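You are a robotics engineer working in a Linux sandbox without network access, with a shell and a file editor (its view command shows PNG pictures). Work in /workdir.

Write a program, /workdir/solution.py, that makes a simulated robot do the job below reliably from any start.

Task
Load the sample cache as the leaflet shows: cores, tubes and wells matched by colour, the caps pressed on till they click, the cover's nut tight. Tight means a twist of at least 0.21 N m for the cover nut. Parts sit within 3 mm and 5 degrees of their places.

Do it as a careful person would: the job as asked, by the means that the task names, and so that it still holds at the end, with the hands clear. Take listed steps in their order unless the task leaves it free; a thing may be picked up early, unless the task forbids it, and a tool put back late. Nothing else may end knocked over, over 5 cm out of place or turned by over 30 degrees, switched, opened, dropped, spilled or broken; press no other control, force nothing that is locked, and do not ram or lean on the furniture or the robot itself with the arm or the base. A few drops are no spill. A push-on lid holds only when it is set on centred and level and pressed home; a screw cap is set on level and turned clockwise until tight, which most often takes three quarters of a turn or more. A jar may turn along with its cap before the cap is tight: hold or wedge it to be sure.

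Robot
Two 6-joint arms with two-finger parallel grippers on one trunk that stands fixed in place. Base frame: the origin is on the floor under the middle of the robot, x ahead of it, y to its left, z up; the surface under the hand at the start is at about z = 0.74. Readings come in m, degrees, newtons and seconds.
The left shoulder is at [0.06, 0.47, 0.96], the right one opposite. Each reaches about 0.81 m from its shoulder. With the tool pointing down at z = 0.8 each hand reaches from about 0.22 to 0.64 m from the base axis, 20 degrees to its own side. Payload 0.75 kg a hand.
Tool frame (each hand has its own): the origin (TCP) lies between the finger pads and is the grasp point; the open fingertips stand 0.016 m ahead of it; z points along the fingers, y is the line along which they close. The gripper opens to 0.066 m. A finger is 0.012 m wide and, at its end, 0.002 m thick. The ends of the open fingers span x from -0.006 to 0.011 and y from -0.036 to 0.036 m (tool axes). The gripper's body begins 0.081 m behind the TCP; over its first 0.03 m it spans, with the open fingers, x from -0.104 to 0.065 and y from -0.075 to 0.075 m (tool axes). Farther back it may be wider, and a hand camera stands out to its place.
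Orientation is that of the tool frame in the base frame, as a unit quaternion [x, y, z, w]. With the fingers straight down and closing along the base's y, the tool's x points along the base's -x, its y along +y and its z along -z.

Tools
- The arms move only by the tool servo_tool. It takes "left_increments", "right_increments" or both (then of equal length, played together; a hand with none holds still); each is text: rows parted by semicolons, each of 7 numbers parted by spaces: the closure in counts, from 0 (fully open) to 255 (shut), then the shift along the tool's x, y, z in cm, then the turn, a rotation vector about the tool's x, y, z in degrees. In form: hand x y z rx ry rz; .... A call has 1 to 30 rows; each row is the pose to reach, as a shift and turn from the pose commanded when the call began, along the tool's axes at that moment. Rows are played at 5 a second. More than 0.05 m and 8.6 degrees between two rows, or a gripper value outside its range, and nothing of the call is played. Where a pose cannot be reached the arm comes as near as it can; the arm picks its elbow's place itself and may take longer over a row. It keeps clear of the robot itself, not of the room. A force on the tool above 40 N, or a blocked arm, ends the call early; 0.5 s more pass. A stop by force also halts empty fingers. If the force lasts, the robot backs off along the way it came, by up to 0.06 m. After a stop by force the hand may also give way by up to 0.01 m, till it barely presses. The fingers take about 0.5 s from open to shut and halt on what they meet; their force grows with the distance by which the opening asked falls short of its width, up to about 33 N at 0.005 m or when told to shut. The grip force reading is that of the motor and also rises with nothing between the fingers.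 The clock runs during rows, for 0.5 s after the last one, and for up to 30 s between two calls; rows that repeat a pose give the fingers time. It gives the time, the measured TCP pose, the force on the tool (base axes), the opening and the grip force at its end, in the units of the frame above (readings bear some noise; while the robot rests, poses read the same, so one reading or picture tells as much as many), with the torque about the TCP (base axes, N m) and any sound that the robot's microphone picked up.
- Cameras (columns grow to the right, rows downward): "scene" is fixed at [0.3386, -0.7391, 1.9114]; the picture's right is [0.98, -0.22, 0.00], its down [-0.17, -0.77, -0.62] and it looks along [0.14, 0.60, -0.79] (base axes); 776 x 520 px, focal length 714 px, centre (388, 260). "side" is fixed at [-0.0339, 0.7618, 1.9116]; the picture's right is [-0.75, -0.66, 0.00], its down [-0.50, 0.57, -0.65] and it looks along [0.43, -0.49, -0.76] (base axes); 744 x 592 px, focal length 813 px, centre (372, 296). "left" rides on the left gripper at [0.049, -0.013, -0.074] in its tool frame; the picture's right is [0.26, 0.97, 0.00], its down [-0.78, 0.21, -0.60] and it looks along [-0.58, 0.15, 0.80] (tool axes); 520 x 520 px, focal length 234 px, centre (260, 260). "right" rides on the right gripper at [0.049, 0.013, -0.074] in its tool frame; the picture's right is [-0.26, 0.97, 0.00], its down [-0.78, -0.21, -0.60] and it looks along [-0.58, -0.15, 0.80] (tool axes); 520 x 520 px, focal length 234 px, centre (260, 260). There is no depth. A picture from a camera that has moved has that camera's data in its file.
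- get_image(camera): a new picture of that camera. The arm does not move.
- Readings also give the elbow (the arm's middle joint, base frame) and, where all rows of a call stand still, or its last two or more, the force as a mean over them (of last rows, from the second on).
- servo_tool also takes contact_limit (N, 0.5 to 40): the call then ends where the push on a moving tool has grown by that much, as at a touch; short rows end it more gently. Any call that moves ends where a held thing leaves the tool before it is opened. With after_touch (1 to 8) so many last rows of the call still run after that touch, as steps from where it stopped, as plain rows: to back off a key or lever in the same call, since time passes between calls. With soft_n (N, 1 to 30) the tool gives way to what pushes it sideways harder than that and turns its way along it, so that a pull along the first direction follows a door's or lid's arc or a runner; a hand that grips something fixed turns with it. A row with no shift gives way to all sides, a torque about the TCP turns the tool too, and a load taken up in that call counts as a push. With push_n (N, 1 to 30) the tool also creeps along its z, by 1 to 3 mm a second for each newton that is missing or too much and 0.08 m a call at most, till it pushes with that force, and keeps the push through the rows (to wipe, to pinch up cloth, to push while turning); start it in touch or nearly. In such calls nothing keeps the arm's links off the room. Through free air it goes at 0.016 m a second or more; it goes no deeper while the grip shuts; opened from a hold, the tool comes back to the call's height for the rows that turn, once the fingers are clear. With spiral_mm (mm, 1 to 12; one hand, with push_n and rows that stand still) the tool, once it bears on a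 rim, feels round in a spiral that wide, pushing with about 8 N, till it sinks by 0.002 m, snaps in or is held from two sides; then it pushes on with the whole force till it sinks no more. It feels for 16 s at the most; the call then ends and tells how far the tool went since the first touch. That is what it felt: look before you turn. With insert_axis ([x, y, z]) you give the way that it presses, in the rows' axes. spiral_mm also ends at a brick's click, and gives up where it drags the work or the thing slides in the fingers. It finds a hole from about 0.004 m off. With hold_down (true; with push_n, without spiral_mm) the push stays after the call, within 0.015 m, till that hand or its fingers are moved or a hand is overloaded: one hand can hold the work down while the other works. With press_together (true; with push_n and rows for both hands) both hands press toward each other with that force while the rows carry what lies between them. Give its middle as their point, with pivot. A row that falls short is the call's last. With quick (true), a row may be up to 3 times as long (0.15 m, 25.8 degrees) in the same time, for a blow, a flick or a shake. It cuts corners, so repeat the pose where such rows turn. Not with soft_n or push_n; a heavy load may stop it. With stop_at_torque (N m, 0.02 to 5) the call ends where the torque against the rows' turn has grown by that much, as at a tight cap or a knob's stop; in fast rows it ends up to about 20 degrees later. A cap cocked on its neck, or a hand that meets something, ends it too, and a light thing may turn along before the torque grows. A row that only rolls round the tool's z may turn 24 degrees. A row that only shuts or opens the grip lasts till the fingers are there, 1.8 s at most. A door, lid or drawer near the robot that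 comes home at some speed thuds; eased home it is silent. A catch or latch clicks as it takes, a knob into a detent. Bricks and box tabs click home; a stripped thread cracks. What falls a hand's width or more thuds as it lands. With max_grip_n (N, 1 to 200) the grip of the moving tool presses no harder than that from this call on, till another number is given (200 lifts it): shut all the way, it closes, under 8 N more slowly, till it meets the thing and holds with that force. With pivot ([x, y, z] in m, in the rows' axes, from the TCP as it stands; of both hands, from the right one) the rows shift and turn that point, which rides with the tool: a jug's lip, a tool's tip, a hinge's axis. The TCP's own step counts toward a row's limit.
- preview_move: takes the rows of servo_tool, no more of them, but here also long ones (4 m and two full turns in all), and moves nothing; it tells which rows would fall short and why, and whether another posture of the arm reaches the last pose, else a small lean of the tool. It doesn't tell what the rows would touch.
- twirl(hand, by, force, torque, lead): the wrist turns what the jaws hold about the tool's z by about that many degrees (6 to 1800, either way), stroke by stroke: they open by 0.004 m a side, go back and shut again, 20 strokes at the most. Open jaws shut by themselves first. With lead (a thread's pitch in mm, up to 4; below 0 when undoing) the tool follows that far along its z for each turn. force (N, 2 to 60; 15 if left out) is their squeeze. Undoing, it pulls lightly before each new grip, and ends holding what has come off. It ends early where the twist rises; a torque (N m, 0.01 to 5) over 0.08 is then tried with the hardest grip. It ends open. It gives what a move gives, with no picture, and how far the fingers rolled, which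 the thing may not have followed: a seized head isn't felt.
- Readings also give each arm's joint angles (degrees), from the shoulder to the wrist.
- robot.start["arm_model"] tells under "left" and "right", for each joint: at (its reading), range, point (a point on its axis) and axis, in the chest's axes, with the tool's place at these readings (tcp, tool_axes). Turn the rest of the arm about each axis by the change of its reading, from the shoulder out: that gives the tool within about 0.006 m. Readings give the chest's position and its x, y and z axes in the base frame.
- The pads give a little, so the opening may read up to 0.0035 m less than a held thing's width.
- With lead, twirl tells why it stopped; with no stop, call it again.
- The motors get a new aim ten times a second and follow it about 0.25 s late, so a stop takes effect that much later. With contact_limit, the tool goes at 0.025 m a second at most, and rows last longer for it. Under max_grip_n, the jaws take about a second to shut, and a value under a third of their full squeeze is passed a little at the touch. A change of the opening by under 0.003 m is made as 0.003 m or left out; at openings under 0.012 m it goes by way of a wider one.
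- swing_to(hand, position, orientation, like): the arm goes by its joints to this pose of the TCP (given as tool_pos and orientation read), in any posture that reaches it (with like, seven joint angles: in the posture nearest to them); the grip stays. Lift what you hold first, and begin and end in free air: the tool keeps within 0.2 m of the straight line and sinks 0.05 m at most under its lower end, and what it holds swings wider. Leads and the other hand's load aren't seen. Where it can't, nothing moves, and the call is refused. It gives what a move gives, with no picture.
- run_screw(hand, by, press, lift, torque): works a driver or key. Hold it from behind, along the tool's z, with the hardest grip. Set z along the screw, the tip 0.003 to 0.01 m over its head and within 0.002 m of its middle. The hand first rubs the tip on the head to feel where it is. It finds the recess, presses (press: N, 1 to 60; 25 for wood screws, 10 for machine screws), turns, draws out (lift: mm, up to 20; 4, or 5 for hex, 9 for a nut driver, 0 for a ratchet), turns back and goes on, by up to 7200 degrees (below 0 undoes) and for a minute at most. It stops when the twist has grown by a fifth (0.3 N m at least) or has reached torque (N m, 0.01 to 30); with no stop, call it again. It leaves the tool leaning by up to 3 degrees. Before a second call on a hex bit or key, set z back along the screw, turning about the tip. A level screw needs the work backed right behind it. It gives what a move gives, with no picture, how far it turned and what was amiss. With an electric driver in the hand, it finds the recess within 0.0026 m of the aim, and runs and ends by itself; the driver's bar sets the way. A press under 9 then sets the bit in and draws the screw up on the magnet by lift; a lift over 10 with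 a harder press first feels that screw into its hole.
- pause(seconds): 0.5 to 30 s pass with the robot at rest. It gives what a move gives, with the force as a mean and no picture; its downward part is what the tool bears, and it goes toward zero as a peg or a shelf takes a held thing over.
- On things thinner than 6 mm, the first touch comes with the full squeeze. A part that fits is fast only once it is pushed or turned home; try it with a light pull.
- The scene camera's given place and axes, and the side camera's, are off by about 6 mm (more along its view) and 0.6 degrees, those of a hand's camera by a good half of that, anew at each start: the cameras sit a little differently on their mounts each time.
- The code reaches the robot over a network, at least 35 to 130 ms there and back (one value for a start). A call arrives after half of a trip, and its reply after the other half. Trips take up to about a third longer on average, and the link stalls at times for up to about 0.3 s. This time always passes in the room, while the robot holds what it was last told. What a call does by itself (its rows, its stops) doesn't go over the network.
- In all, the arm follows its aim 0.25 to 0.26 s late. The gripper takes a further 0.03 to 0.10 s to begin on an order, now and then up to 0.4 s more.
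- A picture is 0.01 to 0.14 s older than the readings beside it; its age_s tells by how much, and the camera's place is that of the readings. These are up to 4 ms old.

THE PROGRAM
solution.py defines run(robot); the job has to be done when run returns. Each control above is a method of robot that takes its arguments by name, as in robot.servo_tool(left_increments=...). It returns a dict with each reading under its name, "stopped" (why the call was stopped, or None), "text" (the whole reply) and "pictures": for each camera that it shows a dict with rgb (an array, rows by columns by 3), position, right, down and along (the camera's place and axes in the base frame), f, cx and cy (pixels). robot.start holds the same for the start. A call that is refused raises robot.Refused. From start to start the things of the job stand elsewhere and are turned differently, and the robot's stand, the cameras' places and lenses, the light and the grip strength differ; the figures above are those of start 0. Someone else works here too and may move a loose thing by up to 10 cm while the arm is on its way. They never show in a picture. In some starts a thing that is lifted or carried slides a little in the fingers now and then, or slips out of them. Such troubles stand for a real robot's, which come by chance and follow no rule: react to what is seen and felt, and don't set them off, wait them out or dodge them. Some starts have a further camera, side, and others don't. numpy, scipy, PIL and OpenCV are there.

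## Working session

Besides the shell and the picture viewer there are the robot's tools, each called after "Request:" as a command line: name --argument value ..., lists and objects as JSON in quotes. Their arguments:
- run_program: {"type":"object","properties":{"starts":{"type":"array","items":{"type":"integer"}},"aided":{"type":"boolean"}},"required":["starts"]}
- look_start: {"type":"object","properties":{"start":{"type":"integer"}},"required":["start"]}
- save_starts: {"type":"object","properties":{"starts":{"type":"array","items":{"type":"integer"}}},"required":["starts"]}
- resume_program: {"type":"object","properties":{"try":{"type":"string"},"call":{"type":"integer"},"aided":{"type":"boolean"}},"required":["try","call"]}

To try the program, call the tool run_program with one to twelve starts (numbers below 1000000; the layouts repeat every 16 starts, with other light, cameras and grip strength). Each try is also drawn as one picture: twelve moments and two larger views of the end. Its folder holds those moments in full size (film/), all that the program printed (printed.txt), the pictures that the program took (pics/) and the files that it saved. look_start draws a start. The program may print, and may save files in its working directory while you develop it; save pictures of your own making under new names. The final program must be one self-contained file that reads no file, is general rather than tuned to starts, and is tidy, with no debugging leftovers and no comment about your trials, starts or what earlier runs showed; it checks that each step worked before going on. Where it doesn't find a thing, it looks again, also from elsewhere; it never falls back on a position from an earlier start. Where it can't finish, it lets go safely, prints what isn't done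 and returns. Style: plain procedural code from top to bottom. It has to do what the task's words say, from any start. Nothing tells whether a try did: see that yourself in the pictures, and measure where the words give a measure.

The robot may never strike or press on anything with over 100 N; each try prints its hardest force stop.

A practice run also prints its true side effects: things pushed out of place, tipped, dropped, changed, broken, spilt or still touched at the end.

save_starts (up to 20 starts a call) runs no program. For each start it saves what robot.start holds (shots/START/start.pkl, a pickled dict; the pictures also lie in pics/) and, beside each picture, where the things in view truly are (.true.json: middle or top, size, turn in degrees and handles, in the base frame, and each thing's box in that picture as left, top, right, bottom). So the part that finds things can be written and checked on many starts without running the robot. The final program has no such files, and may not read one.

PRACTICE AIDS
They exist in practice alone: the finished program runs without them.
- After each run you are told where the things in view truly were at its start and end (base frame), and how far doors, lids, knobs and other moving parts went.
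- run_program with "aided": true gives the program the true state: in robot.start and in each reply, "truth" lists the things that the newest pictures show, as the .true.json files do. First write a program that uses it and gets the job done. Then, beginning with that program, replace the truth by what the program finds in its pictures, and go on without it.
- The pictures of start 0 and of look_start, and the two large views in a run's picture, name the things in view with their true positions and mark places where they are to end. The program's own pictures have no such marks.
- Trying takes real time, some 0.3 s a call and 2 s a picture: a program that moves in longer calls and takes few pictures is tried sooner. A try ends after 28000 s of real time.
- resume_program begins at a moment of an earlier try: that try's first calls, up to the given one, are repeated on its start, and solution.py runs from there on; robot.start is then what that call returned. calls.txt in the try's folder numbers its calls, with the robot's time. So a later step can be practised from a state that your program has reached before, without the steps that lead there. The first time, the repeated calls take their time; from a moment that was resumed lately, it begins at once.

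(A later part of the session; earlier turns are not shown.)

Request:
run_program --starts '[4160,4161,4162,4163,4164,4165,4166,4167,4168,4169,4170,4171]' --aided false

```text
start 4160: the program ran to its end; ended at 915 s after 668 calls; force stops 0; side effects: none; picture: runs/015_start4160/film.png
truly, at the start (base frame, m): cache base middle [0.534, 0.162, 0.803], turned -10.0 degrees; black tube middle [0.598, 0.466, 0.759], turned -54.0 degrees; black basalt core middle [0.525, 0.335, 0.777], turned 90.0 degrees; red tube middle [0.635, 0.356, 0.775], turned 93.0 degrees; red sandstone core middle [0.525, 0.28, 0.777], turned 90.0 degrees; green tube middle [0.591, 0.28, 0.783], turned 90.0 degrees; green olivine core middle [0.525, 0.39, 0.777], turned 90.0 degrees; brass spacer middle [0.602, 0.069, 0.77], turned 2.0 degrees; cache cover middle [0.616, -0.122, 0.756], turned 1.0 degrees; seal cap middle [0.473, 0.037, 0.76], turned -137.0 degrees; seal cap middle [0.51, -0.032, 0.76], turned -177.0 degrees; seal cap middle [0.466, -0.075, 0.76], turned 107.0 degrees; cover nut middle [0.445, -0.151, 0.748], turned -85.0 degrees; cap board middle [0.558, -0.055, 0.753], turned -90.0 degrees; core holder middle [0.558, 0.335, 0.752], turned -90.0 degrees; blue t-shirt middle [0.54, 0.562, 0.767], its own corners (two of the hem, then the upper outer ends) [[0.643, 0.514, 0.742], [0.543, 0.624, 0.741], [0.543, 0.603, 0.76], [0.576, 0.482, 0.741]], the middle of its top edge [0.472, 0.583, 0.745], 21% lying open
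truly, at the end (base frame, m): cache base middle [0.295, 0.002, 0.803], turned -54.0 degrees; black tube middle [0.323, 0.023, 0.783], turned 26.0 degrees; black basalt core middle [0.323, 0.022, 0.799], turned 54.0 degrees; red tube middle [0.263, 0.016, 0.783], turned 45.0 degrees; green tube middle [0.299, -0.032, 0.783], turned 39.0 degrees; green olivine core middle [0.298, -0.032, 0.799], turned 32.0 degrees; brass spacer middle [0.294, 0.002, 0.802], turned 22.0 degrees; cache cover middle [0.294, 0.002, 0.841], turned 24.0 degrees; seal cap middle [0.263, 0.016, 0.82], turned -152.0 degrees; seal cap middle [0.323, 0.023, 0.82], turned -171.0 degrees; seal cap middle [0.299, -0.032, 0.82], turned 128.0 degrees; cover nut middle [0.295, 0.002, 0.858], turned 70.0 degrees; blue t-shirt middle [0.526, -0.327, 0.768], its own corners (two of the hem, then the upper outer ends) [[0.548, -0.245, 0.742], [0.625, -0.41, 0.749], [0.502, -0.384, 0.741], [0.509, -0.3, 0.741]], the middle of its top edge [0.506, -0.392, 0.743], 20% lying open; core holder middle [0.556, 0.335, 0.752], turned -90.0 degrees; blue t-shirt middle [0.54, 0.562, 0.768], its own corners (two of the hem, then the upper outer ends) [[0.643, 0.514, 0.742], [0.543, 0.624, 0.741], [0.543, 0.603, 0.76], [0.576, 0.482, 0.741]], the middle of its top edge [0.472, 0.583, 0.745], 21% lying open
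The cache is loaded, the caps have clicked and the nut is twisted down with 0.38 N m.

start 4161: the program ran to its end; ended at 940 s after 672 calls; force stops 0; side effects: none; picture: runs/015_start4161/film.png
truly, at the start (base frame, m): cache base middle [0.531, 0.057, 0.803], turned 107.0 degrees; black tube middle [0.571, 0.288, 0.783], turned 83.0 degrees; black basalt core middle [0.498, 0.241, 0.777], turned 83.0 degrees; red tube middle [0.564, 0.233, 0.783], turned 83.0 degrees; red sandstone core middle [0.492, 0.187, 0.777], turned 83.0 degrees; green tube middle [0.557, 0.179, 0.783], turned 83.0 degrees; green olivine core middle [0.505, 0.296, 0.777], turned 83.0 degrees; brass spacer middle [0.624, -0.119, 0.778], turned -70.0 degrees; cache cover middle [0.646, -0.231, 0.756], turned 2.0 degrees; seal cap middle [0.56, -0.076, 0.76], turned 102.0 degrees; seal cap middle [0.497, -0.108, 0.76], turned 19.0 degrees; seal cap middle [0.476, -0.176, 0.76], turned -58.0 degrees; cover nut middle [0.523, -0.277, 0.752], turned -3.0 degrees; core holder middle [0.531, 0.237, 0.752], turned -97.0 degrees; cap board middle [0.553, -0.153, 0.753], turned -95.0 degrees; blue t-shirt middle [0.54, 0.46, 0.769], its own corners (two of the hem, then the upper outer ends) [[0.642, 0.412, 0.742], [0.543, 0.524, 0.741], [0.543, 0.503, 0.76], [0.576, 0.381, 0.741]], the middle of its top edge [0.472, 0.483, 0.745], 21% lying open
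truly, at the end (base frame, m): cache base middle [0.305, -0.003, 0.803], turned 85.0 degrees; black tube middle [0.27, 0.0, 0.783], turned 65.0 degrees; black basalt core middle [0.27, 0.0, 0.799], turned 58.0 degrees; red tube middle [0.319, -0.035, 0.783], turned 49.0 degrees; red sandstone core middle [0.32, -0.036, 0.799], turned 57.0 degrees; green tube middle [0.325, 0.025, 0.783], turned 16.0 degrees; green olivine core middle [0.325, 0.026, 0.799], turned 25.0 degrees; brass spacer middle [0.305, -0.003, 0.802], turned 8.0 degrees; cache cover middle [0.305, -0.003, 0.841], turned 44.0 degrees; seal cap middle [0.27, 0.0, 0.82], turned 120.0 degrees; seal cap middle [0.319, -0.035, 0.82], turned 36.0 degrees; seal cap middle [0.325, 0.025, 0.82], turned -47.0 degrees; cover nut middle [0.305, -0.003, 0.858], turned -1.0 degrees; blue t-shirt middle [0.526, -0.427, 0.768], its own corners (two of the hem, then the upper outer ends) [[0.548, -0.345, 0.742], [0.625, -0.51, 0.749], [0.502, -0.484, 0.741], [0.509, -0.4, 0.741]], the middle of its top edge [0.506, -0.492, 0.743], 20% lying open; blue t-shirt middle [0.54, 0.46, 0.769], its own corners (two of the hem, then the upper outer ends) [[0.642, 0.412, 0.742], [0.543, 0.524, 0.741], [0.543, 0.503, 0.76], [0.576, 0.381, 0.741]], the middle of its top edge [0.472, 0.483, 0.745], 21% lying open; core holder middle [0.53, 0.238, 0.752], turned -97.0 degrees
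The cache is loaded, the caps have clicked and the nut is twisted down with 0.38 N m.

start 4162: the program ran to its end; ended at 1324 s after 931 calls; force stops 0; side effects: none; picture: runs/015_start4162/film.png
truly, at the start (base frame, m): cache base middle [0.538, 0.102, 0.803], turned 98.0 degrees; black tube middle [0.636, 0.318, 0.775], turned 102.0 degrees; black basalt core middle [0.518, 0.278, 0.777], turned 92.0 degrees; red tube middle [0.584, 0.281, 0.783], turned 92.0 degrees; red sandstone core middle [0.52, 0.223, 0.777], turned 92.0 degrees; green tube middle [0.659, 0.236, 0.75], turned -91.0 degrees; green olivine core middle [0.516, 0.333, 0.777], turned 92.0 degrees; brass spacer middle [0.585, -0.046, 0.778], turned 105.0 degrees; cache cover middle [0.632, -0.15, 0.756], turned -143.0 degrees; seal cap middle [0.451, -0.045, 0.752], turned 87.0 degrees; seal cap middle [0.482, -0.109, 0.76], turned -31.0 degrees; seal cap middle [0.449, -0.147, 0.752], turned 122.0 degrees; cover nut middle [0.524, -0.184, 0.756], turned 66.0 degrees; cap board middle [0.573, -0.108, 0.753], turned -87.0 degrees; core holder middle [0.551, 0.28, 0.752], turned -88.0 degrees; blue t-shirt middle [0.526, -0.377, 0.768], its own corners (two of the hem, then the upper outer ends) [[0.548, -0.295, 0.742], [0.625, -0.46, 0.749], [0.503, -0.434, 0.741], [0.509, -0.35, 0.741]], the middle of its top edge [0.506, -0.442, 0.743], 20% lying open
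truly, at the end (base frame, m): cache base middle [0.296, -0.007, 0.803], turned 65.0 degrees; black tube middle [0.264, 0.008, 0.783], turned 46.0 degrees; black basalt core middle [0.264, 0.008, 0.799], turned 49.0 degrees; red tube middle [0.299, -0.042, 0.783], turned 33.0 degrees; red sandstone core middle [0.298, -0.041, 0.799], turned 39.0 degrees; green tube middle [0.325, 0.013, 0.783], turned -35.0 degrees; green olivine core middle [0.325, 0.013, 0.799], turned 10.0 degrees; brass spacer middle [0.296, -0.006, 0.802], turned 165.0 degrees; cache cover middle [0.295, -0.006, 0.841], turned -112.0 degrees; seal cap middle [0.264, 0.008, 0.82], turned -58.0 degrees; seal cap middle [0.325, 0.013, 0.82], turned -30.0 degrees; seal cap middle [0.299, -0.042, 0.82], turned 137.0 degrees; cover nut middle [0.296, -0.007, 0.858], turned 71.0 degrees; blue t-shirt middle [0.526, -0.377, 0.768], its own corners (two of the hem, then the upper outer ends) [[0.548, -0.295, 0.742], [0.625, -0.46, 0.749], [0.503, -0.434, 0.741], [0.509, -0.35, 0.741]], the middle of its top edge [0.506, -0.442, 0.743], 20% lying open; core holder middle [0.547, 0.281, 0.752], turned -88.0 degrees; blue t-shirt middle [0.539, 0.511, 0.769], its own corners (two of the hem, then the upper outer ends) [[0.641, 0.463, 0.742], [0.543, 0.574, 0.741], [0.543, 0.553, 0.76], [0.576, 0.431, 0.741]], the middle of its top edge [0.472, 0.533, 0.745], 21% lying open
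The cache is loaded, the caps have clicked and the nut is twisted down with 0.39 N m.

start 4163: the program ran to its end; ended at 981 s after 717 calls; force stops 0; side effects: none; picture: runs/015_start4163/film.png
truly, at the start (base frame, m): cache base middle [0.524, 0.144, 0.803], turned -89.0 degrees; black tube middle [0.568, 0.382, 0.783], turned 89.0 degrees; black basalt core middle [0.501, 0.328, 0.777], turned 89.0 degrees; red tube middle [0.628, 0.331, 0.775], turned -175.0 degrees; red sandstone core middle [0.5, 0.273, 0.777], turned 89.0 degrees; green tube middle [0.566, 0.272, 0.783], turned 89.0 degrees; green olivine core middle [0.502, 0.383, 0.777], turned 89.0 degrees; brass spacer middle [0.645, -0.037, 0.778], turned -80.0 degrees; cache cover middle [0.636, -0.128, 0.756], turned -90.0 degrees; seal cap middle [0.439, 0.014, 0.752], turned 86.0 degrees; seal cap middle [0.509, -0.077, 0.76], turned -86.0 degrees; seal cap middle [0.467, -0.096, 0.76], turned -170.0 degrees; cover nut middle [0.547, -0.166, 0.756], turned -68.0 degrees; core holder middle [0.534, 0.328, 0.752], turned -91.0 degrees; cap board middle [0.559, -0.079, 0.753], turned -90.0 degrees
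truly, at the end (base frame, m): cache base middle [0.306, 0.001, 0.803], turned -109.0 degrees; black tube middle [0.339, -0.01, 0.783], turned 84.0 degrees; black basalt core middle [0.338, -0.01, 0.799], turned 64.0 degrees; red tube middle [0.299, 0.035, 0.783], turned 130.0 degrees; red sandstone core middle [0.299, 0.036, 0.799], turned 46.0 degrees; green tube middle [0.279, -0.022, 0.783], turned -19.0 degrees; green olivine core middle [0.279, -0.021, 0.799], turned -1.0 degrees; brass spacer middle [0.305, 0.001, 0.802], turned 39.0 degrees; cache cover middle [0.305, 0.001, 0.841], turned -29.0 degrees; seal cap middle [0.339, -0.01, 0.82], turned 149.0 degrees; seal cap middle [0.279, -0.022, 0.82], turned -66.0 degrees; seal cap middle [0.299, 0.035, 0.82], turned -127.0 degrees; cover nut middle [0.306, 0.001, 0.858], turned -120.0 degrees; blue t-shirt middle [0.526, -0.327, 0.768], its own corners (two of the hem, then the upper outer ends) [[0.548, -0.245, 0.742], [0.625, -0.41, 0.749], [0.502, -0.384, 0.741], [0.509, -0.3, 0.741]], the middle of its top edge [0.506, -0.392, 0.743], 20% lying open; core holder middle [0.533, 0.328, 0.752], turned -91.0 degrees; blue t-shirt middle [0.54, 0.56, 0.769], its own corners (two of the hem, then the upper outer ends) [[0.642, 0.512, 0.742], [0.543, 0.624, 0.741], [0.543, 0.603, 0.76], [0.576, 0.481, 0.741]], the middle of its top edge [0.472, 0.583, 0.745], 21% lying open
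The cache is loaded, the caps have clicked and the nut is twisted down with 0.37 N m.

start 4164: the program ran to its end; ended at 914 s after 655 calls; force stops 0; side effects: none; picture: runs/015_start4164/film.png
truly, at the start (base frame, m): cache base middle [0.588, 0.054, 0.803], turned 174.0 degrees; black tube middle [0.576, 0.302, 0.783], turned 92.0 degrees; black basalt core middle [0.512, 0.245, 0.777], turned 92.0 degrees; red tube middle [0.634, 0.306, 0.775], turned -64.0 degrees; red sandstone core middle [0.514, 0.19, 0.777], turned 92.0 degrees; green tube middle [0.58, 0.192, 0.783], turned 92.0 degrees; green olivine core middle [0.51, 0.3, 0.777], turned 92.0 degrees; brass spacer middle [0.666, -0.05, 0.77], turned 151.0 degrees; cache cover middle [0.587, -0.225, 0.756], turned 78.0 degrees; seal cap middle [0.534, -0.087, 0.76], turned -5.0 degrees; seal cap middle [0.487, -0.102, 0.76], turned 103.0 degrees; seal cap middle [0.482, -0.174, 0.76], turned -105.0 degrees; cover nut middle [0.493, -0.245, 0.756], turned 90.0 degrees; core holder middle [0.545, 0.246, 0.752], turned -88.0 degrees; blue t-shirt middle [0.54, 0.461, 0.769], its own corners (two of the hem, then the upper outer ends) [[0.641, 0.413, 0.742], [0.543, 0.524, 0.741], [0.543, 0.503, 0.76], [0.576, 0.381, 0.741]], the middle of its top edge [0.472, 0.483, 0.745], 21% lying open; cap board middle [0.558, -0.155, 0.753], turned -90.0 degrees
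truly, at the end (base frame, m): cache base middle [0.302, 0.003, 0.803], turned 179.0 degrees; black tube middle [0.301, -0.032, 0.783], turned 27.0 degrees; black basalt core middle [0.301, -0.033, 0.799], turned 59.0 degrees; red tube middle [0.333, 0.019, 0.783], turned -156.0 degrees; red sandstone core middle [0.333, 0.019, 0.799], turned 33.0 degrees; green tube middle [0.273, 0.021, 0.783], turned 45.0 degrees; green olivine core middle [0.273, 0.021, 0.799], turned 38.0 degrees; brass spacer middle [0.303, 0.003, 0.802], turned 82.0 degrees; cache cover middle [0.302, 0.003, 0.841], turned 114.0 degrees; seal cap middle [0.273, 0.021, 0.82], turned -26.0 degrees; seal cap middle [0.333, 0.019, 0.82], turned 108.0 degrees; seal cap middle [0.301, -0.032, 0.82], turned -77.0 degrees; cover nut middle [0.302, 0.003, 0.858], turned 78.0 degrees; blue t-shirt middle [0.526, -0.427, 0.768], its own corners (two of the hem, then the upper outer ends) [[0.548, -0.345, 0.742], [0.625, -0.51, 0.749], [0.503, -0.484, 0.741], [0.509, -0.4, 0.741]], the middle of its top edge [0.506, -0.492, 0.743], 20% lying open; blue t-shirt middle [0.54, 0.461, 0.769], its own corners (two of the hem, then the upper outer ends) [[0.641, 0.413, 0.742], [0.543, 0.524, 0.741], [0.543, 0.503, 0.76], [0.576, 0.381, 0.741]], the middle of its top edge [0.472, 0.483, 0.745], 21% lying open; core holder middle [0.542, 0.247, 0.752], turned -88.0 degrees
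The cache is loaded, the caps have clicked and the nut is twisted down with 0.38 N m.

start 4165: the program ran to its end; ended at 1004 s after 721 calls; force stops 0; side effects: none; picture: runs/015_start4165/film.png
truly, at the start (base frame, m): cache base middle [0.582, 0.048, 0.803], turned 107.0 degrees; black tube middle [0.59, 0.366, 0.76], turned 26.0 degrees; black basalt core middle [0.518, 0.236, 0.777], turned 92.0 degrees; red tube middle [0.584, 0.238, 0.783], turned 92.0 degrees; red sandstone core middle [0.52, 0.181, 0.777], turned 92.0 degrees; green tube middle [0.586, 0.183, 0.783], turned 92.0 degrees; green olivine core middle [0.517, 0.291, 0.777], turned 92.0 degrees; brass spacer middle [0.45, -0.073, 0.77], turned -173.0 degrees; cache cover middle [0.64, -0.227, 0.756], turned 76.0 degrees; seal cap middle [0.503, -0.112, 0.76], turned -71.0 degrees; seal cap middle [0.449, -0.167, 0.752], turned 3.0 degrees; seal cap middle [0.507, -0.194, 0.76], turned 93.0 degrees; cover nut middle [0.468, -0.272, 0.75], turned 22.0 degrees; core holder middle [0.551, 0.237, 0.752], turned -88.0 degrees; blue t-shirt middle [0.54, 0.462, 0.768], its own corners (two of the hem, then the upper outer ends) [[0.642, 0.413, 0.742], [0.543, 0.524, 0.741], [0.543, 0.503, 0.76], [0.576, 0.382, 0.741]], the middle of its top edge [0.472, 0.483, 0.745], 21% lying open; cap board middle [0.57, -0.161, 0.753], turned -87.0 degrees
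truly, at the end (base frame, m): cache base middle [0.307, -0.001, 0.803], turned 84.0 degrees; black tube middle [0.272, 0.002, 0.783], turned -127.0 degrees; black basalt core middle [0.272, 0.003, 0.799], turned 68.0 degrees; red tube middle [0.322, -0.033, 0.783], turned 46.0 degrees; red sandstone core middle [0.322, -0.033, 0.799], turned 68.0 degrees; green tube middle [0.328, 0.027, 0.783], turned 25.0 degrees; green olivine core middle [0.327, 0.028, 0.799], turned 17.0 degrees; brass spacer middle [0.308, -0.001, 0.802], turned 121.0 degrees; cache cover middle [0.307, -0.001, 0.841], turned 105.0 degrees; seal cap middle [0.322, -0.033, 0.82], turned -41.0 degrees; seal cap middle [0.328, 0.027, 0.82], turned 23.0 degrees; seal cap middle [0.272, 0.002, 0.82], turned 99.0 degrees; cover nut middle [0.307, -0.001, 0.858], turned -161.0 degrees; blue t-shirt middle [0.526, -0.427, 0.768], its own corners (two of the hem, then the upper outer ends) [[0.548, -0.345, 0.742], [0.625, -0.51, 0.749], [0.502, -0.484, 0.741], [0.509, -0.4, 0.741]], the middle of its top edge [0.506, -0.492, 0.743], 20% lying open; blue t-shirt middle [0.54, 0.462, 0.768], its own corners (two of the hem, then the upper outer ends) [[0.642, 0.413, 0.742], [0.543, 0.524, 0.741], [0.543, 0.503, 0.76], [0.576, 0.382, 0.741]], the middle of its top edge [0.472, 0.483, 0.745], 21% lying open; core holder middle [0.55, 0.238, 0.752], turned -89.0 degrees
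The cache is loaded, the caps have clicked and the nut is twisted down with 0.38 N m.

start 4166: the program ran to its end; ended at 1062 s after 741 calls; force stops 0; side effects: none; picture: runs/015_start4166/film.png
truly, at the start (base frame, m): cache base middle [0.598, 0.048, 0.803], turned -81.0 degrees; black tube middle [0.658, 0.31, 0.75], turned 91.0 degrees; black basalt core middle [0.521, 0.228, 0.777], turned 90.0 degrees; red tube middle [0.587, 0.228, 0.783], turned 90.0 degrees; red sandstone core middle [0.521, 0.173, 0.777], turned 90.0 degrees; green tube middle [0.638, 0.217, 0.775], turned 60.0 degrees; green olivine core middle [0.521, 0.283, 0.777], turned 90.0 degrees; brass spacer middle [0.548, -0.051, 0.778], turned 8.0 degrees; cache cover middle [0.603, -0.22, 0.756], turned 10.0 degrees; seal cap middle [0.465, -0.019, 0.752], turned 13.0 degrees; seal cap middle [0.511, -0.109, 0.76], turned -150.0 degrees; seal cap middle [0.448, -0.192, 0.752], turned 105.0 degrees; cover nut middle [0.508, -0.246, 0.756], turned 94.0 degrees; core holder middle [0.554, 0.228, 0.752], turned -90.0 degrees; cap board middle [0.566, -0.152, 0.753], turned -86.0 degrees; blue t-shirt middle [0.54, 0.461, 0.769], its own corners (two of the hem, then the upper outer ends) [[0.641, 0.413, 0.742], [0.543, 0.524, 0.741], [0.543, 0.503, 0.76], [0.576, 0.381, 0.741]], the middle of its top edge [0.472, 0.483, 0.745], 21% lying open
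truly, at the end (base frame, m): cache base middle [0.299, 0.002, 0.803], turned -67.0 degrees; black tube middle [0.331, 0.015, 0.783], turned -60.0 degrees; black basalt core middle [0.331, 0.016, 0.799], turned 19.0 degrees; red tube middle [0.272, 0.023, 0.783], turned 46.0 degrees; red sandstone core middle [0.272, 0.023, 0.799], turned 53.0 degrees; green tube middle [0.295, -0.033, 0.783], turned -11.0 degrees; green olivine core middle [0.295, -0.033, 0.799], turned 42.0 degrees; brass spacer middle [0.299, 0.002, 0.802], turned -65.0 degrees; cache cover middle [0.299, 0.002, 0.841], turned 48.0 degrees; seal cap middle [0.295, -0.033, 0.82], turned -149.0 degrees; seal cap middle [0.272, 0.023, 0.82], turned -170.0 degrees; seal cap middle [0.331, 0.015, 0.82], turned -149.0 degrees; cover nut middle [0.299, 0.002, 0.858], turned 59.0 degrees; blue t-shirt middle [0.526, -0.427, 0.768], its own corners (two of the hem, then the upper outer ends) [[0.548, -0.345, 0.742], [0.625, -0.51, 0.749], [0.503, -0.484, 0.741], [0.509, -0.4, 0.741]], the middle of its top edge [0.506, -0.492, 0.743], 20% lying open; blue t-shirt middle [0.54, 0.461, 0.769], its own corners (two of the hem, then the upper outer ends) [[0.641, 0.413, 0.742], [0.543, 0.524, 0.741], [0.543, 0.503, 0.76], [0.576, 0.381, 0.741]], the middle of its top edge [0.472, 0.483, 0.745], 21% lying open; core holder middle [0.554, 0.228, 0.752], turned -90.0 degrees
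The cache is loaded, the caps have clicked and the nut is twisted down with 0.36 N m.

start 4167: the program ran to its end; ended at 905 s after 667 calls; force stops 0; side effects: none; picture: runs/015_start4167/film.png
truly, at the start (base frame, m): cache base middle [0.59, 0.069, 0.803], turned -89.0 degrees; black tube middle [0.61, 0.321, 0.783], turned -156.0 degrees; black basalt core middle [0.506, 0.241, 0.777], turned 85.0 degrees; red tube middle [0.572, 0.235, 0.783], turned 85.0 degrees; red sandstone core middle [0.501, 0.187, 0.777], turned 85.0 degrees; green tube middle [0.567, 0.18, 0.783], turned 85.0 degrees; green olivine core middle [0.511, 0.296, 0.777], turned 85.0 degrees; brass spacer middle [0.628, -0.068, 0.778], turned -116.0 degrees; cache cover middle [0.592, -0.222, 0.756], turned -69.0 degrees; seal cap middle [0.453, -0.027, 0.752], turned 87.0 degrees; seal cap middle [0.503, -0.104, 0.76], turned -176.0 degrees; seal cap middle [0.481, -0.171, 0.76], turned -143.0 degrees; cover nut middle [0.493, -0.245, 0.756], turned 90.0 degrees; core holder middle [0.539, 0.238, 0.752], turned -95.0 degrees; cap board middle [0.558, -0.155, 0.753], turned -90.0 degrees; blue t-shirt middle [0.54, 0.461, 0.769], its own corners (two of the hem, then the upper outer ends) [[0.641, 0.413, 0.742], [0.543, 0.524, 0.741], [0.543, 0.503, 0.76], [0.576, 0.381, 0.741]], the middle of its top edge [0.472, 0.483, 0.745], 21% lying open
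truly, at the end (base frame, m): cache base middle [0.3, 0.003, 0.803], turned -78.0 degrees; black tube middle [0.334, 0.01, 0.783], turned 94.0 degrees; black basalt core middle [0.334, 0.01, 0.799], turned 85.0 degrees; red tube middle [0.277, 0.028, 0.783], turned 39.0 degrees; red sandstone core middle [0.277, 0.029, 0.799], turned 65.0 degrees; green tube middle [0.29, -0.031, 0.783], turned 10.0 degrees; green olivine core middle [0.29, -0.031, 0.799], turned 37.0 degrees; brass spacer middle [0.301, 0.003, 0.802], turned 160.0 degrees; cache cover middle [0.301, 0.003, 0.841], turned -31.0 degrees; seal cap middle [0.277, 0.028, 0.82], turned 107.0 degrees; seal cap middle [0.29, -0.031, 0.82], turned -151.0 degrees; seal cap middle [0.334, 0.01, 0.82], turned -163.0 degrees; cover nut middle [0.3, 0.003, 0.858], turned 179.0 degrees; blue t-shirt middle [0.526, -0.427, 0.768], its own corners (two of the hem, then the upper outer ends) [[0.548, -0.345, 0.742], [0.625, -0.51, 0.749], [0.503, -0.484, 0.741], [0.509, -0.4, 0.741]], the middle of its top edge [0.506, -0.492, 0.743], 20% lying open; blue t-shirt middle [0.54, 0.461, 0.769], its own corners (two of the hem, then the upper outer ends) [[0.641, 0.413, 0.742], [0.543, 0.524, 0.741], [0.543, 0.503, 0.76], [0.576, 0.381, 0.741]], the middle of its top edge [0.472, 0.483, 0.745], 21% lying open; core holder middle [0.538, 0.239, 0.752], turned -95.0 degrees
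The cache is loaded, the caps have clicked and the nut is twisted down with 0.37 N m.

start 4168: the program ran to its end; ended at 1115 s after 805 calls; force stops 0; side effects: none; picture: runs/015_start4168/film.png
truly, at the start (base frame, m): cache base middle [0.604, 0.066, 0.803], turned -89.0 degrees; black tube middle [0.584, 0.283, 0.783], turned 91.0 degrees; black basalt core middle [0.519, 0.227, 0.777], turned 91.0 degrees; red tube middle [0.632, 0.208, 0.775], turned 4.0 degrees; red sandstone core middle [0.519, 0.172, 0.777], turned 91.0 degrees; green tube middle [0.585, 0.173, 0.783], turned 91.0 degrees; green olivine core middle [0.518, 0.282, 0.777], turned 91.0 degrees; brass spacer middle [0.488, -0.008, 0.747], turned -168.0 degrees; cache cover middle [0.639, -0.195, 0.756], turned 168.0 degrees; seal cap middle [0.513, -0.084, 0.76], turned -55.0 degrees; seal cap middle [0.508, -0.147, 0.76], turned 89.0 degrees; seal cap middle [0.434, -0.161, 0.752], turned -100.0 degrees; cover nut middle [0.539, -0.215, 0.756], turned -57.0 degrees; core holder middle [0.552, 0.227, 0.752], turned -89.0 degrees; cap board middle [0.558, -0.155, 0.753], turned -90.0 degrees
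truly, at the end (base frame, m): cache base middle [0.316, 0.004, 0.803], turned -67.0 degrees; black tube middle [0.348, 0.018, 0.783], turned -9.0 degrees; black basalt core middle [0.348, 0.019, 0.799], turned 108.0 degrees; red tube middle [0.288, 0.025, 0.783], turned -29.0 degrees; red sandstone core middle [0.287, 0.025, 0.799], turned 64.0 degrees; green tube middle [0.312, -0.031, 0.783], turned 29.0 degrees; green olivine core middle [0.312, -0.03, 0.799], turned 59.0 degrees; brass spacer middle [0.315, 0.004, 0.802], turned 172.0 degrees; cache cover middle [0.316, 0.004, 0.841], turned -159.0 degrees; seal cap middle [0.288, 0.025, 0.82], turned -103.0 degrees; seal cap middle [0.312, -0.031, 0.82], turned 110.0 degrees; seal cap middle [0.348, 0.018, 0.82], turned 66.0 degrees; cover nut middle [0.316, 0.004, 0.858], turned -7.0 degrees; blue t-shirt middle [0.526, -0.427, 0.768], its own corners (two of the hem, then the upper outer ends) [[0.548, -0.345, 0.742], [0.625, -0.51, 0.749], [0.502, -0.484, 0.741], [0.509, -0.4, 0.741]], the middle of its top edge [0.506, -0.492, 0.743], 20% lying open; blue t-shirt middle [0.54, 0.46, 0.769], its own corners (two of the hem, then the upper outer ends) [[0.642, 0.412, 0.742], [0.543, 0.524, 0.741], [0.543, 0.503, 0.76], [0.576, 0.381, 0.741]], the middle of its top edge [0.472, 0.483, 0.745], 21% lying open; core holder middle [0.551, 0.227, 0.752], turned -89.0 degrees
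The cache is loaded, the caps have clicked and the nut is twisted down with 0.38 N m.

start 4169: the program ran to its end; ended at 922 s after 660 calls; force stops 0; side effects: none; picture: runs/015_start4169/film.png
truly, at the start (base frame, m): cache base middle [0.556, -0.06, 0.803], turned -89.0 degrees; black tube middle [0.577, 0.266, 0.759], turned 117.0 degrees; black basalt core middle [0.514, 0.138, 0.777], turned 81.0 degrees; red tube middle [0.579, 0.128, 0.783], turned 81.0 degrees; red sandstone core middle [0.505, 0.084, 0.777], turned 81.0 degrees; green tube middle [0.57, 0.074, 0.783], turned 81.0 degrees; green olivine core middle [0.522, 0.192, 0.777], turned 81.0 degrees; brass spacer middle [0.448, -0.161, 0.77], turned 48.0 degrees; cache cover middle [0.611, -0.304, 0.756], turned 90.0 degrees; seal cap middle [0.566, -0.191, 0.76], turned -131.0 degrees; seal cap middle [0.484, -0.243, 0.76], turned 77.0 degrees; seal cap middle [0.511, -0.289, 0.76], turned 90.0 degrees; cover nut middle [0.511, -0.349, 0.756], turned 90.0 degrees; blue motor lead middle [0.582, 0.825, 0.743]; cap board middle [0.577, -0.259, 0.753], turned -90.0 degrees; green motor lead middle [0.615, 0.825, 0.743]
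truly, at the end (base frame, m): cache base middle [0.3, -0.005, 0.803], turned -111.0 degrees; black tube middle [0.332, -0.018, 0.783], turned -134.0 degrees; black basalt core middle [0.333, -0.018, 0.799], turned 55.0 degrees; red tube middle [0.295, 0.03, 0.783], turned 56.0 degrees; red sandstone core middle [0.295, 0.029, 0.799], turned 56.0 degrees; green tube middle [0.273, -0.027, 0.783], turned 93.0 degrees; green olivine core middle [0.273, -0.027, 0.799], turned 111.0 degrees; brass spacer middle [0.3, -0.005, 0.802], turned 95.0 degrees; cache cover middle [0.3, -0.005, 0.841], turned 135.0 degrees; seal cap middle [0.273, -0.027, 0.82], turned -102.0 degrees; seal cap middle [0.295, 0.03, 0.82], turned 144.0 degrees; seal cap middle [0.332, -0.018, 0.82], turned 178.0 degrees; cover nut middle [0.3, -0.005, 0.858], turned 116.0 degrees; blue t-shirt middle [0.54, 0.362, 0.768], its own corners (two of the hem, then the upper outer ends) [[0.642, 0.313, 0.742], [0.543, 0.424, 0.741], [0.543, 0.403, 0.76], [0.579, 0.281, 0.741]], the middle of its top edge [0.472, 0.383, 0.745], 21% lying open; blue t-shirt middle [0.526, -0.527, 0.768], its own corners (two of the hem, then the upper outer ends) [[0.548, -0.445, 0.742], [0.625, -0.61, 0.749], [0.502, -0.584, 0.741], [0.509, -0.5, 0.741]], the middle of its top edge [0.506, -0.592, 0.743], 20% lying open; cap board middle [0.577, -0.259, 0.753], turned -90.0 degrees
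The cache is loaded, the caps have clicked and the nut is twisted down with 0.36 N m.

start 4170: the program ran to its end; ended at 1216 s after 889 calls; force stops 0; side effects: none; picture: runs/015_start4170/film.png
truly, at the start (base frame, m): cache base middle [0.582, 0.044, 0.803], turned -93.0 degrees; black tube middle [0.569, 0.292, 0.783], turned 96.0 degrees; black basalt core middle [0.509, 0.23, 0.777], turned 96.0 degrees; red tube middle [0.575, 0.237, 0.783], turned 96.0 degrees; red sandstone core middle [0.515, 0.175, 0.777], turned 96.0 degrees; green tube middle [0.581, 0.182, 0.783], turned 96.0 degrees; green olivine core middle [0.503, 0.284, 0.777], turned 96.0 degrees; brass spacer middle [0.449, -0.204, 0.77], turned -49.0 degrees; cache cover middle [0.631, -0.21, 0.756], turned -157.0 degrees; seal cap middle [0.477, -0.017, 0.752], turned -1.0 degrees; seal cap middle [0.549, -0.105, 0.76], turned 10.0 degrees; seal cap middle [0.485, -0.125, 0.76], turned 136.0 degrees; cover nut middle [0.452, -0.269, 0.75], turned -91.0 degrees; core holder middle [0.542, 0.233, 0.752], turned -84.0 degrees; cap board middle [0.558, -0.155, 0.753], turned -90.0 degrees; blue t-shirt middle [0.54, 0.46, 0.769], its own corners (two of the hem, then the upper outer ends) [[0.642, 0.412, 0.742], [0.543, 0.524, 0.741], [0.543, 0.503, 0.76], [0.576, 0.381, 0.741]], the middle of its top edge [0.472, 0.483, 0.745], 21% lying open
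truly, at the end (base frame, m): cache base middle [0.303, 0.005, 0.803], turned -70.0 degrees; black tube middle [0.335, 0.018, 0.783], turned 7.0 degrees; black basalt core middle [0.336, 0.018, 0.799], turned 115.0 degrees; red tube middle [0.276, 0.027, 0.783], turned 53.0 degrees; red sandstone core middle [0.276, 0.028, 0.799], turned 70.0 degrees; green tube middle [0.297, -0.029, 0.783], turned 25.0 degrees; green olivine core middle [0.297, -0.03, 0.799], turned 52.0 degrees; brass spacer middle [0.303, 0.005, 0.802], turned -60.0 degrees; cache cover middle [0.303, 0.005, 0.841], turned -112.0 degrees; seal cap middle [0.335, 0.018, 0.82], turned 112.0 degrees; seal cap middle [0.297, -0.029, 0.82], turned 34.0 degrees; seal cap middle [0.276, 0.027, 0.82], turned -139.0 degrees; cover nut middle [0.303, 0.005, 0.858], turned 101.0 degrees; blue t-shirt middle [0.526, -0.427, 0.768], its own corners (two of the hem, then the upper outer ends) [[0.548, -0.345, 0.742], [0.625, -0.51, 0.749], [0.502, -0.484, 0.741], [0.509, -0.4, 0.741]], the middle of its top edge [0.506, -0.492, 0.743], 20% lying open; blue t-shirt middle [0.54, 0.46, 0.769], its own corners (two of the hem, then the upper outer ends) [[0.642, 0.412, 0.742], [0.543, 0.524, 0.741], [0.543, 0.503, 0.76], [0.576, 0.381, 0.741]], the middle of its top edge [0.472, 0.483, 0.745], 21% lying open; core holder middle [0.542, 0.233, 0.752], turned -84.0 degrees
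The cache is loaded, the caps have clicked and the nut is twisted down with 0.37 N m.

start 4171: the program ran to its end; ended at 1051 s after 765 calls; force stops 0; side effects: none; picture: runs/015_start4171/film.png
truly, at the start (base frame, m): cache base middle [0.554, 0.045, 0.803], turned -97.0 degrees; black tube middle [0.575, 0.37, 0.76], turned 178.0 degrees; black basalt core middle [0.534, 0.24, 0.777], turned 93.0 degrees; red tube middle [0.6, 0.244, 0.783], turned 93.0 degrees; red sandstone core middle [0.537, 0.185, 0.777], turned 93.0 degrees; green tube middle [0.671, 0.186, 0.75], turned -93.0 degrees; green olivine core middle [0.531, 0.295, 0.777], turned 93.0 degrees; brass spacer middle [0.544, -0.091, 0.778], turned 85.0 degrees; cache cover middle [0.664, -0.199, 0.756], turned -18.0 degrees; seal cap middle [0.509, -0.099, 0.76], turned 90.0 degrees; seal cap middle [0.51, -0.154, 0.76], turned 90.0 degrees; seal cap middle [0.51, -0.209, 0.76], turned 90.0 degrees; cover nut middle [0.511, -0.269, 0.756], turned 90.0 degrees; core holder middle [0.567, 0.242, 0.752], turned -87.0 degrees; cap board middle [0.575, -0.179, 0.753], turned -90.0 degrees; blue t-shirt middle [0.54, 0.462, 0.768], its own corners (two of the hem, then the upper outer ends) [[0.642, 0.413, 0.742], [0.543, 0.524, 0.741], [0.543, 0.503, 0.76], [0.58, 0.381, 0.741]], the middle of its top edge [0.472, 0.483, 0.745], 20% lying open
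truly, at the end (base frame, m): cache base middle [0.296, -0.002, 0.803], turned -84.0 degrees; black tube middle [0.331, 0.001, 0.783], turned -75.0 degrees; black basalt core middle [0.331, 0.001, 0.799], turned 95.0 degrees; red tube middle [0.276, 0.026, 0.783], turned 45.0 degrees; red sandstone core middle [0.276, 0.026, 0.799], turned 54.0 degrees; green tube middle [0.282, -0.035, 0.783], turned -127.0 degrees; green olivine core middle [0.282, -0.034, 0.799], turned 29.0 degrees; brass spacer middle [0.297, -0.003, 0.802], turned -150.0 degrees; cache cover middle [0.296, -0.003, 0.841], turned 30.0 degrees; seal cap middle [0.276, 0.026, 0.82], turned 159.0 degrees; seal cap middle [0.282, -0.035, 0.82], turned 118.0 degrees; seal cap middle [0.331, 0.001, 0.82], turned 86.0 degrees; cover nut middle [0.296, -0.002, 0.858], turned -158.0 degrees; blue t-shirt middle [0.526, -0.427, 0.768], its own corners (two of the hem, then the upper outer ends) [[0.548, -0.345, 0.742], [0.625, -0.51, 0.749], [0.502, -0.484, 0.741], [0.509, -0.4, 0.741]], the middle of its top edge [0.506, -0.492, 0.743], 20% lying open; blue t-shirt middle [0.54, 0.462, 0.768], its own corners (two of the hem, then the upper outer ends) [[0.642, 0.413, 0.742], [0.543, 0.524, 0.741], [0.543, 0.503, 0.76], [0.58, 0.382, 0.741]], the middle of its top edge [0.472, 0.483, 0.745], 21% lying open; core holder middle [0.565, 0.242, 0.752], turned -87.0 degrees
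The cache is loaded, the caps have clicked and the nut is twisted down with 0.38 N m.
```

```bash
cd /workdir && ls runs/015_start4160 runs/015_start4160/film && ls runs/015_start4160/pics | tail -8 && python3 - <<'E'
import glob,cv2,numpy as np
tiles=[]
for r in sorted(glob.glob('runs/015_start*')):
    f=sorted(glob.glob(r+'/pics/*.png'))[-1]
    im=cv2.imread(f); im=cv2.resize(im[90:400,120:400],None,fx=1.4,fy=1.4,interpolation=cv2.INTER_CUBIC)
    cv2.putText(im,r[-4:],(5,22),0,0.7,(0,255,255),2); tiles.append(im)
cv2.imwrite('v/a.png',np.vstack([np.hstack(tiles[i:i+4]) for i in (0,4,8)]))
E
grep -c "snap\|click" runs/015_start*/calls.txt; tail -3 runs/015_start4160/calls.txt | cut -c1-200
```

```text
runs/015_start4160:
calls.txt
film
film.png
pics
printed.txt
solution.py

runs/015_start4160/film:
00_0s.png
01_22s.png
02_56s.png
03_108s.png
04_155s.png
05_194s.png
06_300s.png
07_374s.png
08_513s.png
09_633s.png
10_825s.png
11_915s.png
628_right.json
628_right.png
636_left.json
636_left.png
640_left.json
640_left.png
717_left.json
717_left.png
runs/015_start4160/calls.txt:0
runs/015_start4161/calls.txt:0
runs/015_start4162/calls.txt:0
runs/015_start4163/calls.txt:0
runs/015_start4164/calls.txt:0
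runs/015_start4165/calls.txt:0
runs/015_start4166/calls.txt:0
runs/015_start4167/calls.txt:0
runs/015_start4168/calls.txt:0
runs/015_start4169/calls.txt:0
runs/015_start4170/calls.txt:0
runs/015_start4171/calls.txt:0
666 913.2 s servo_tool
667 913.2 s get_image
668 915.2 s swing_to
```

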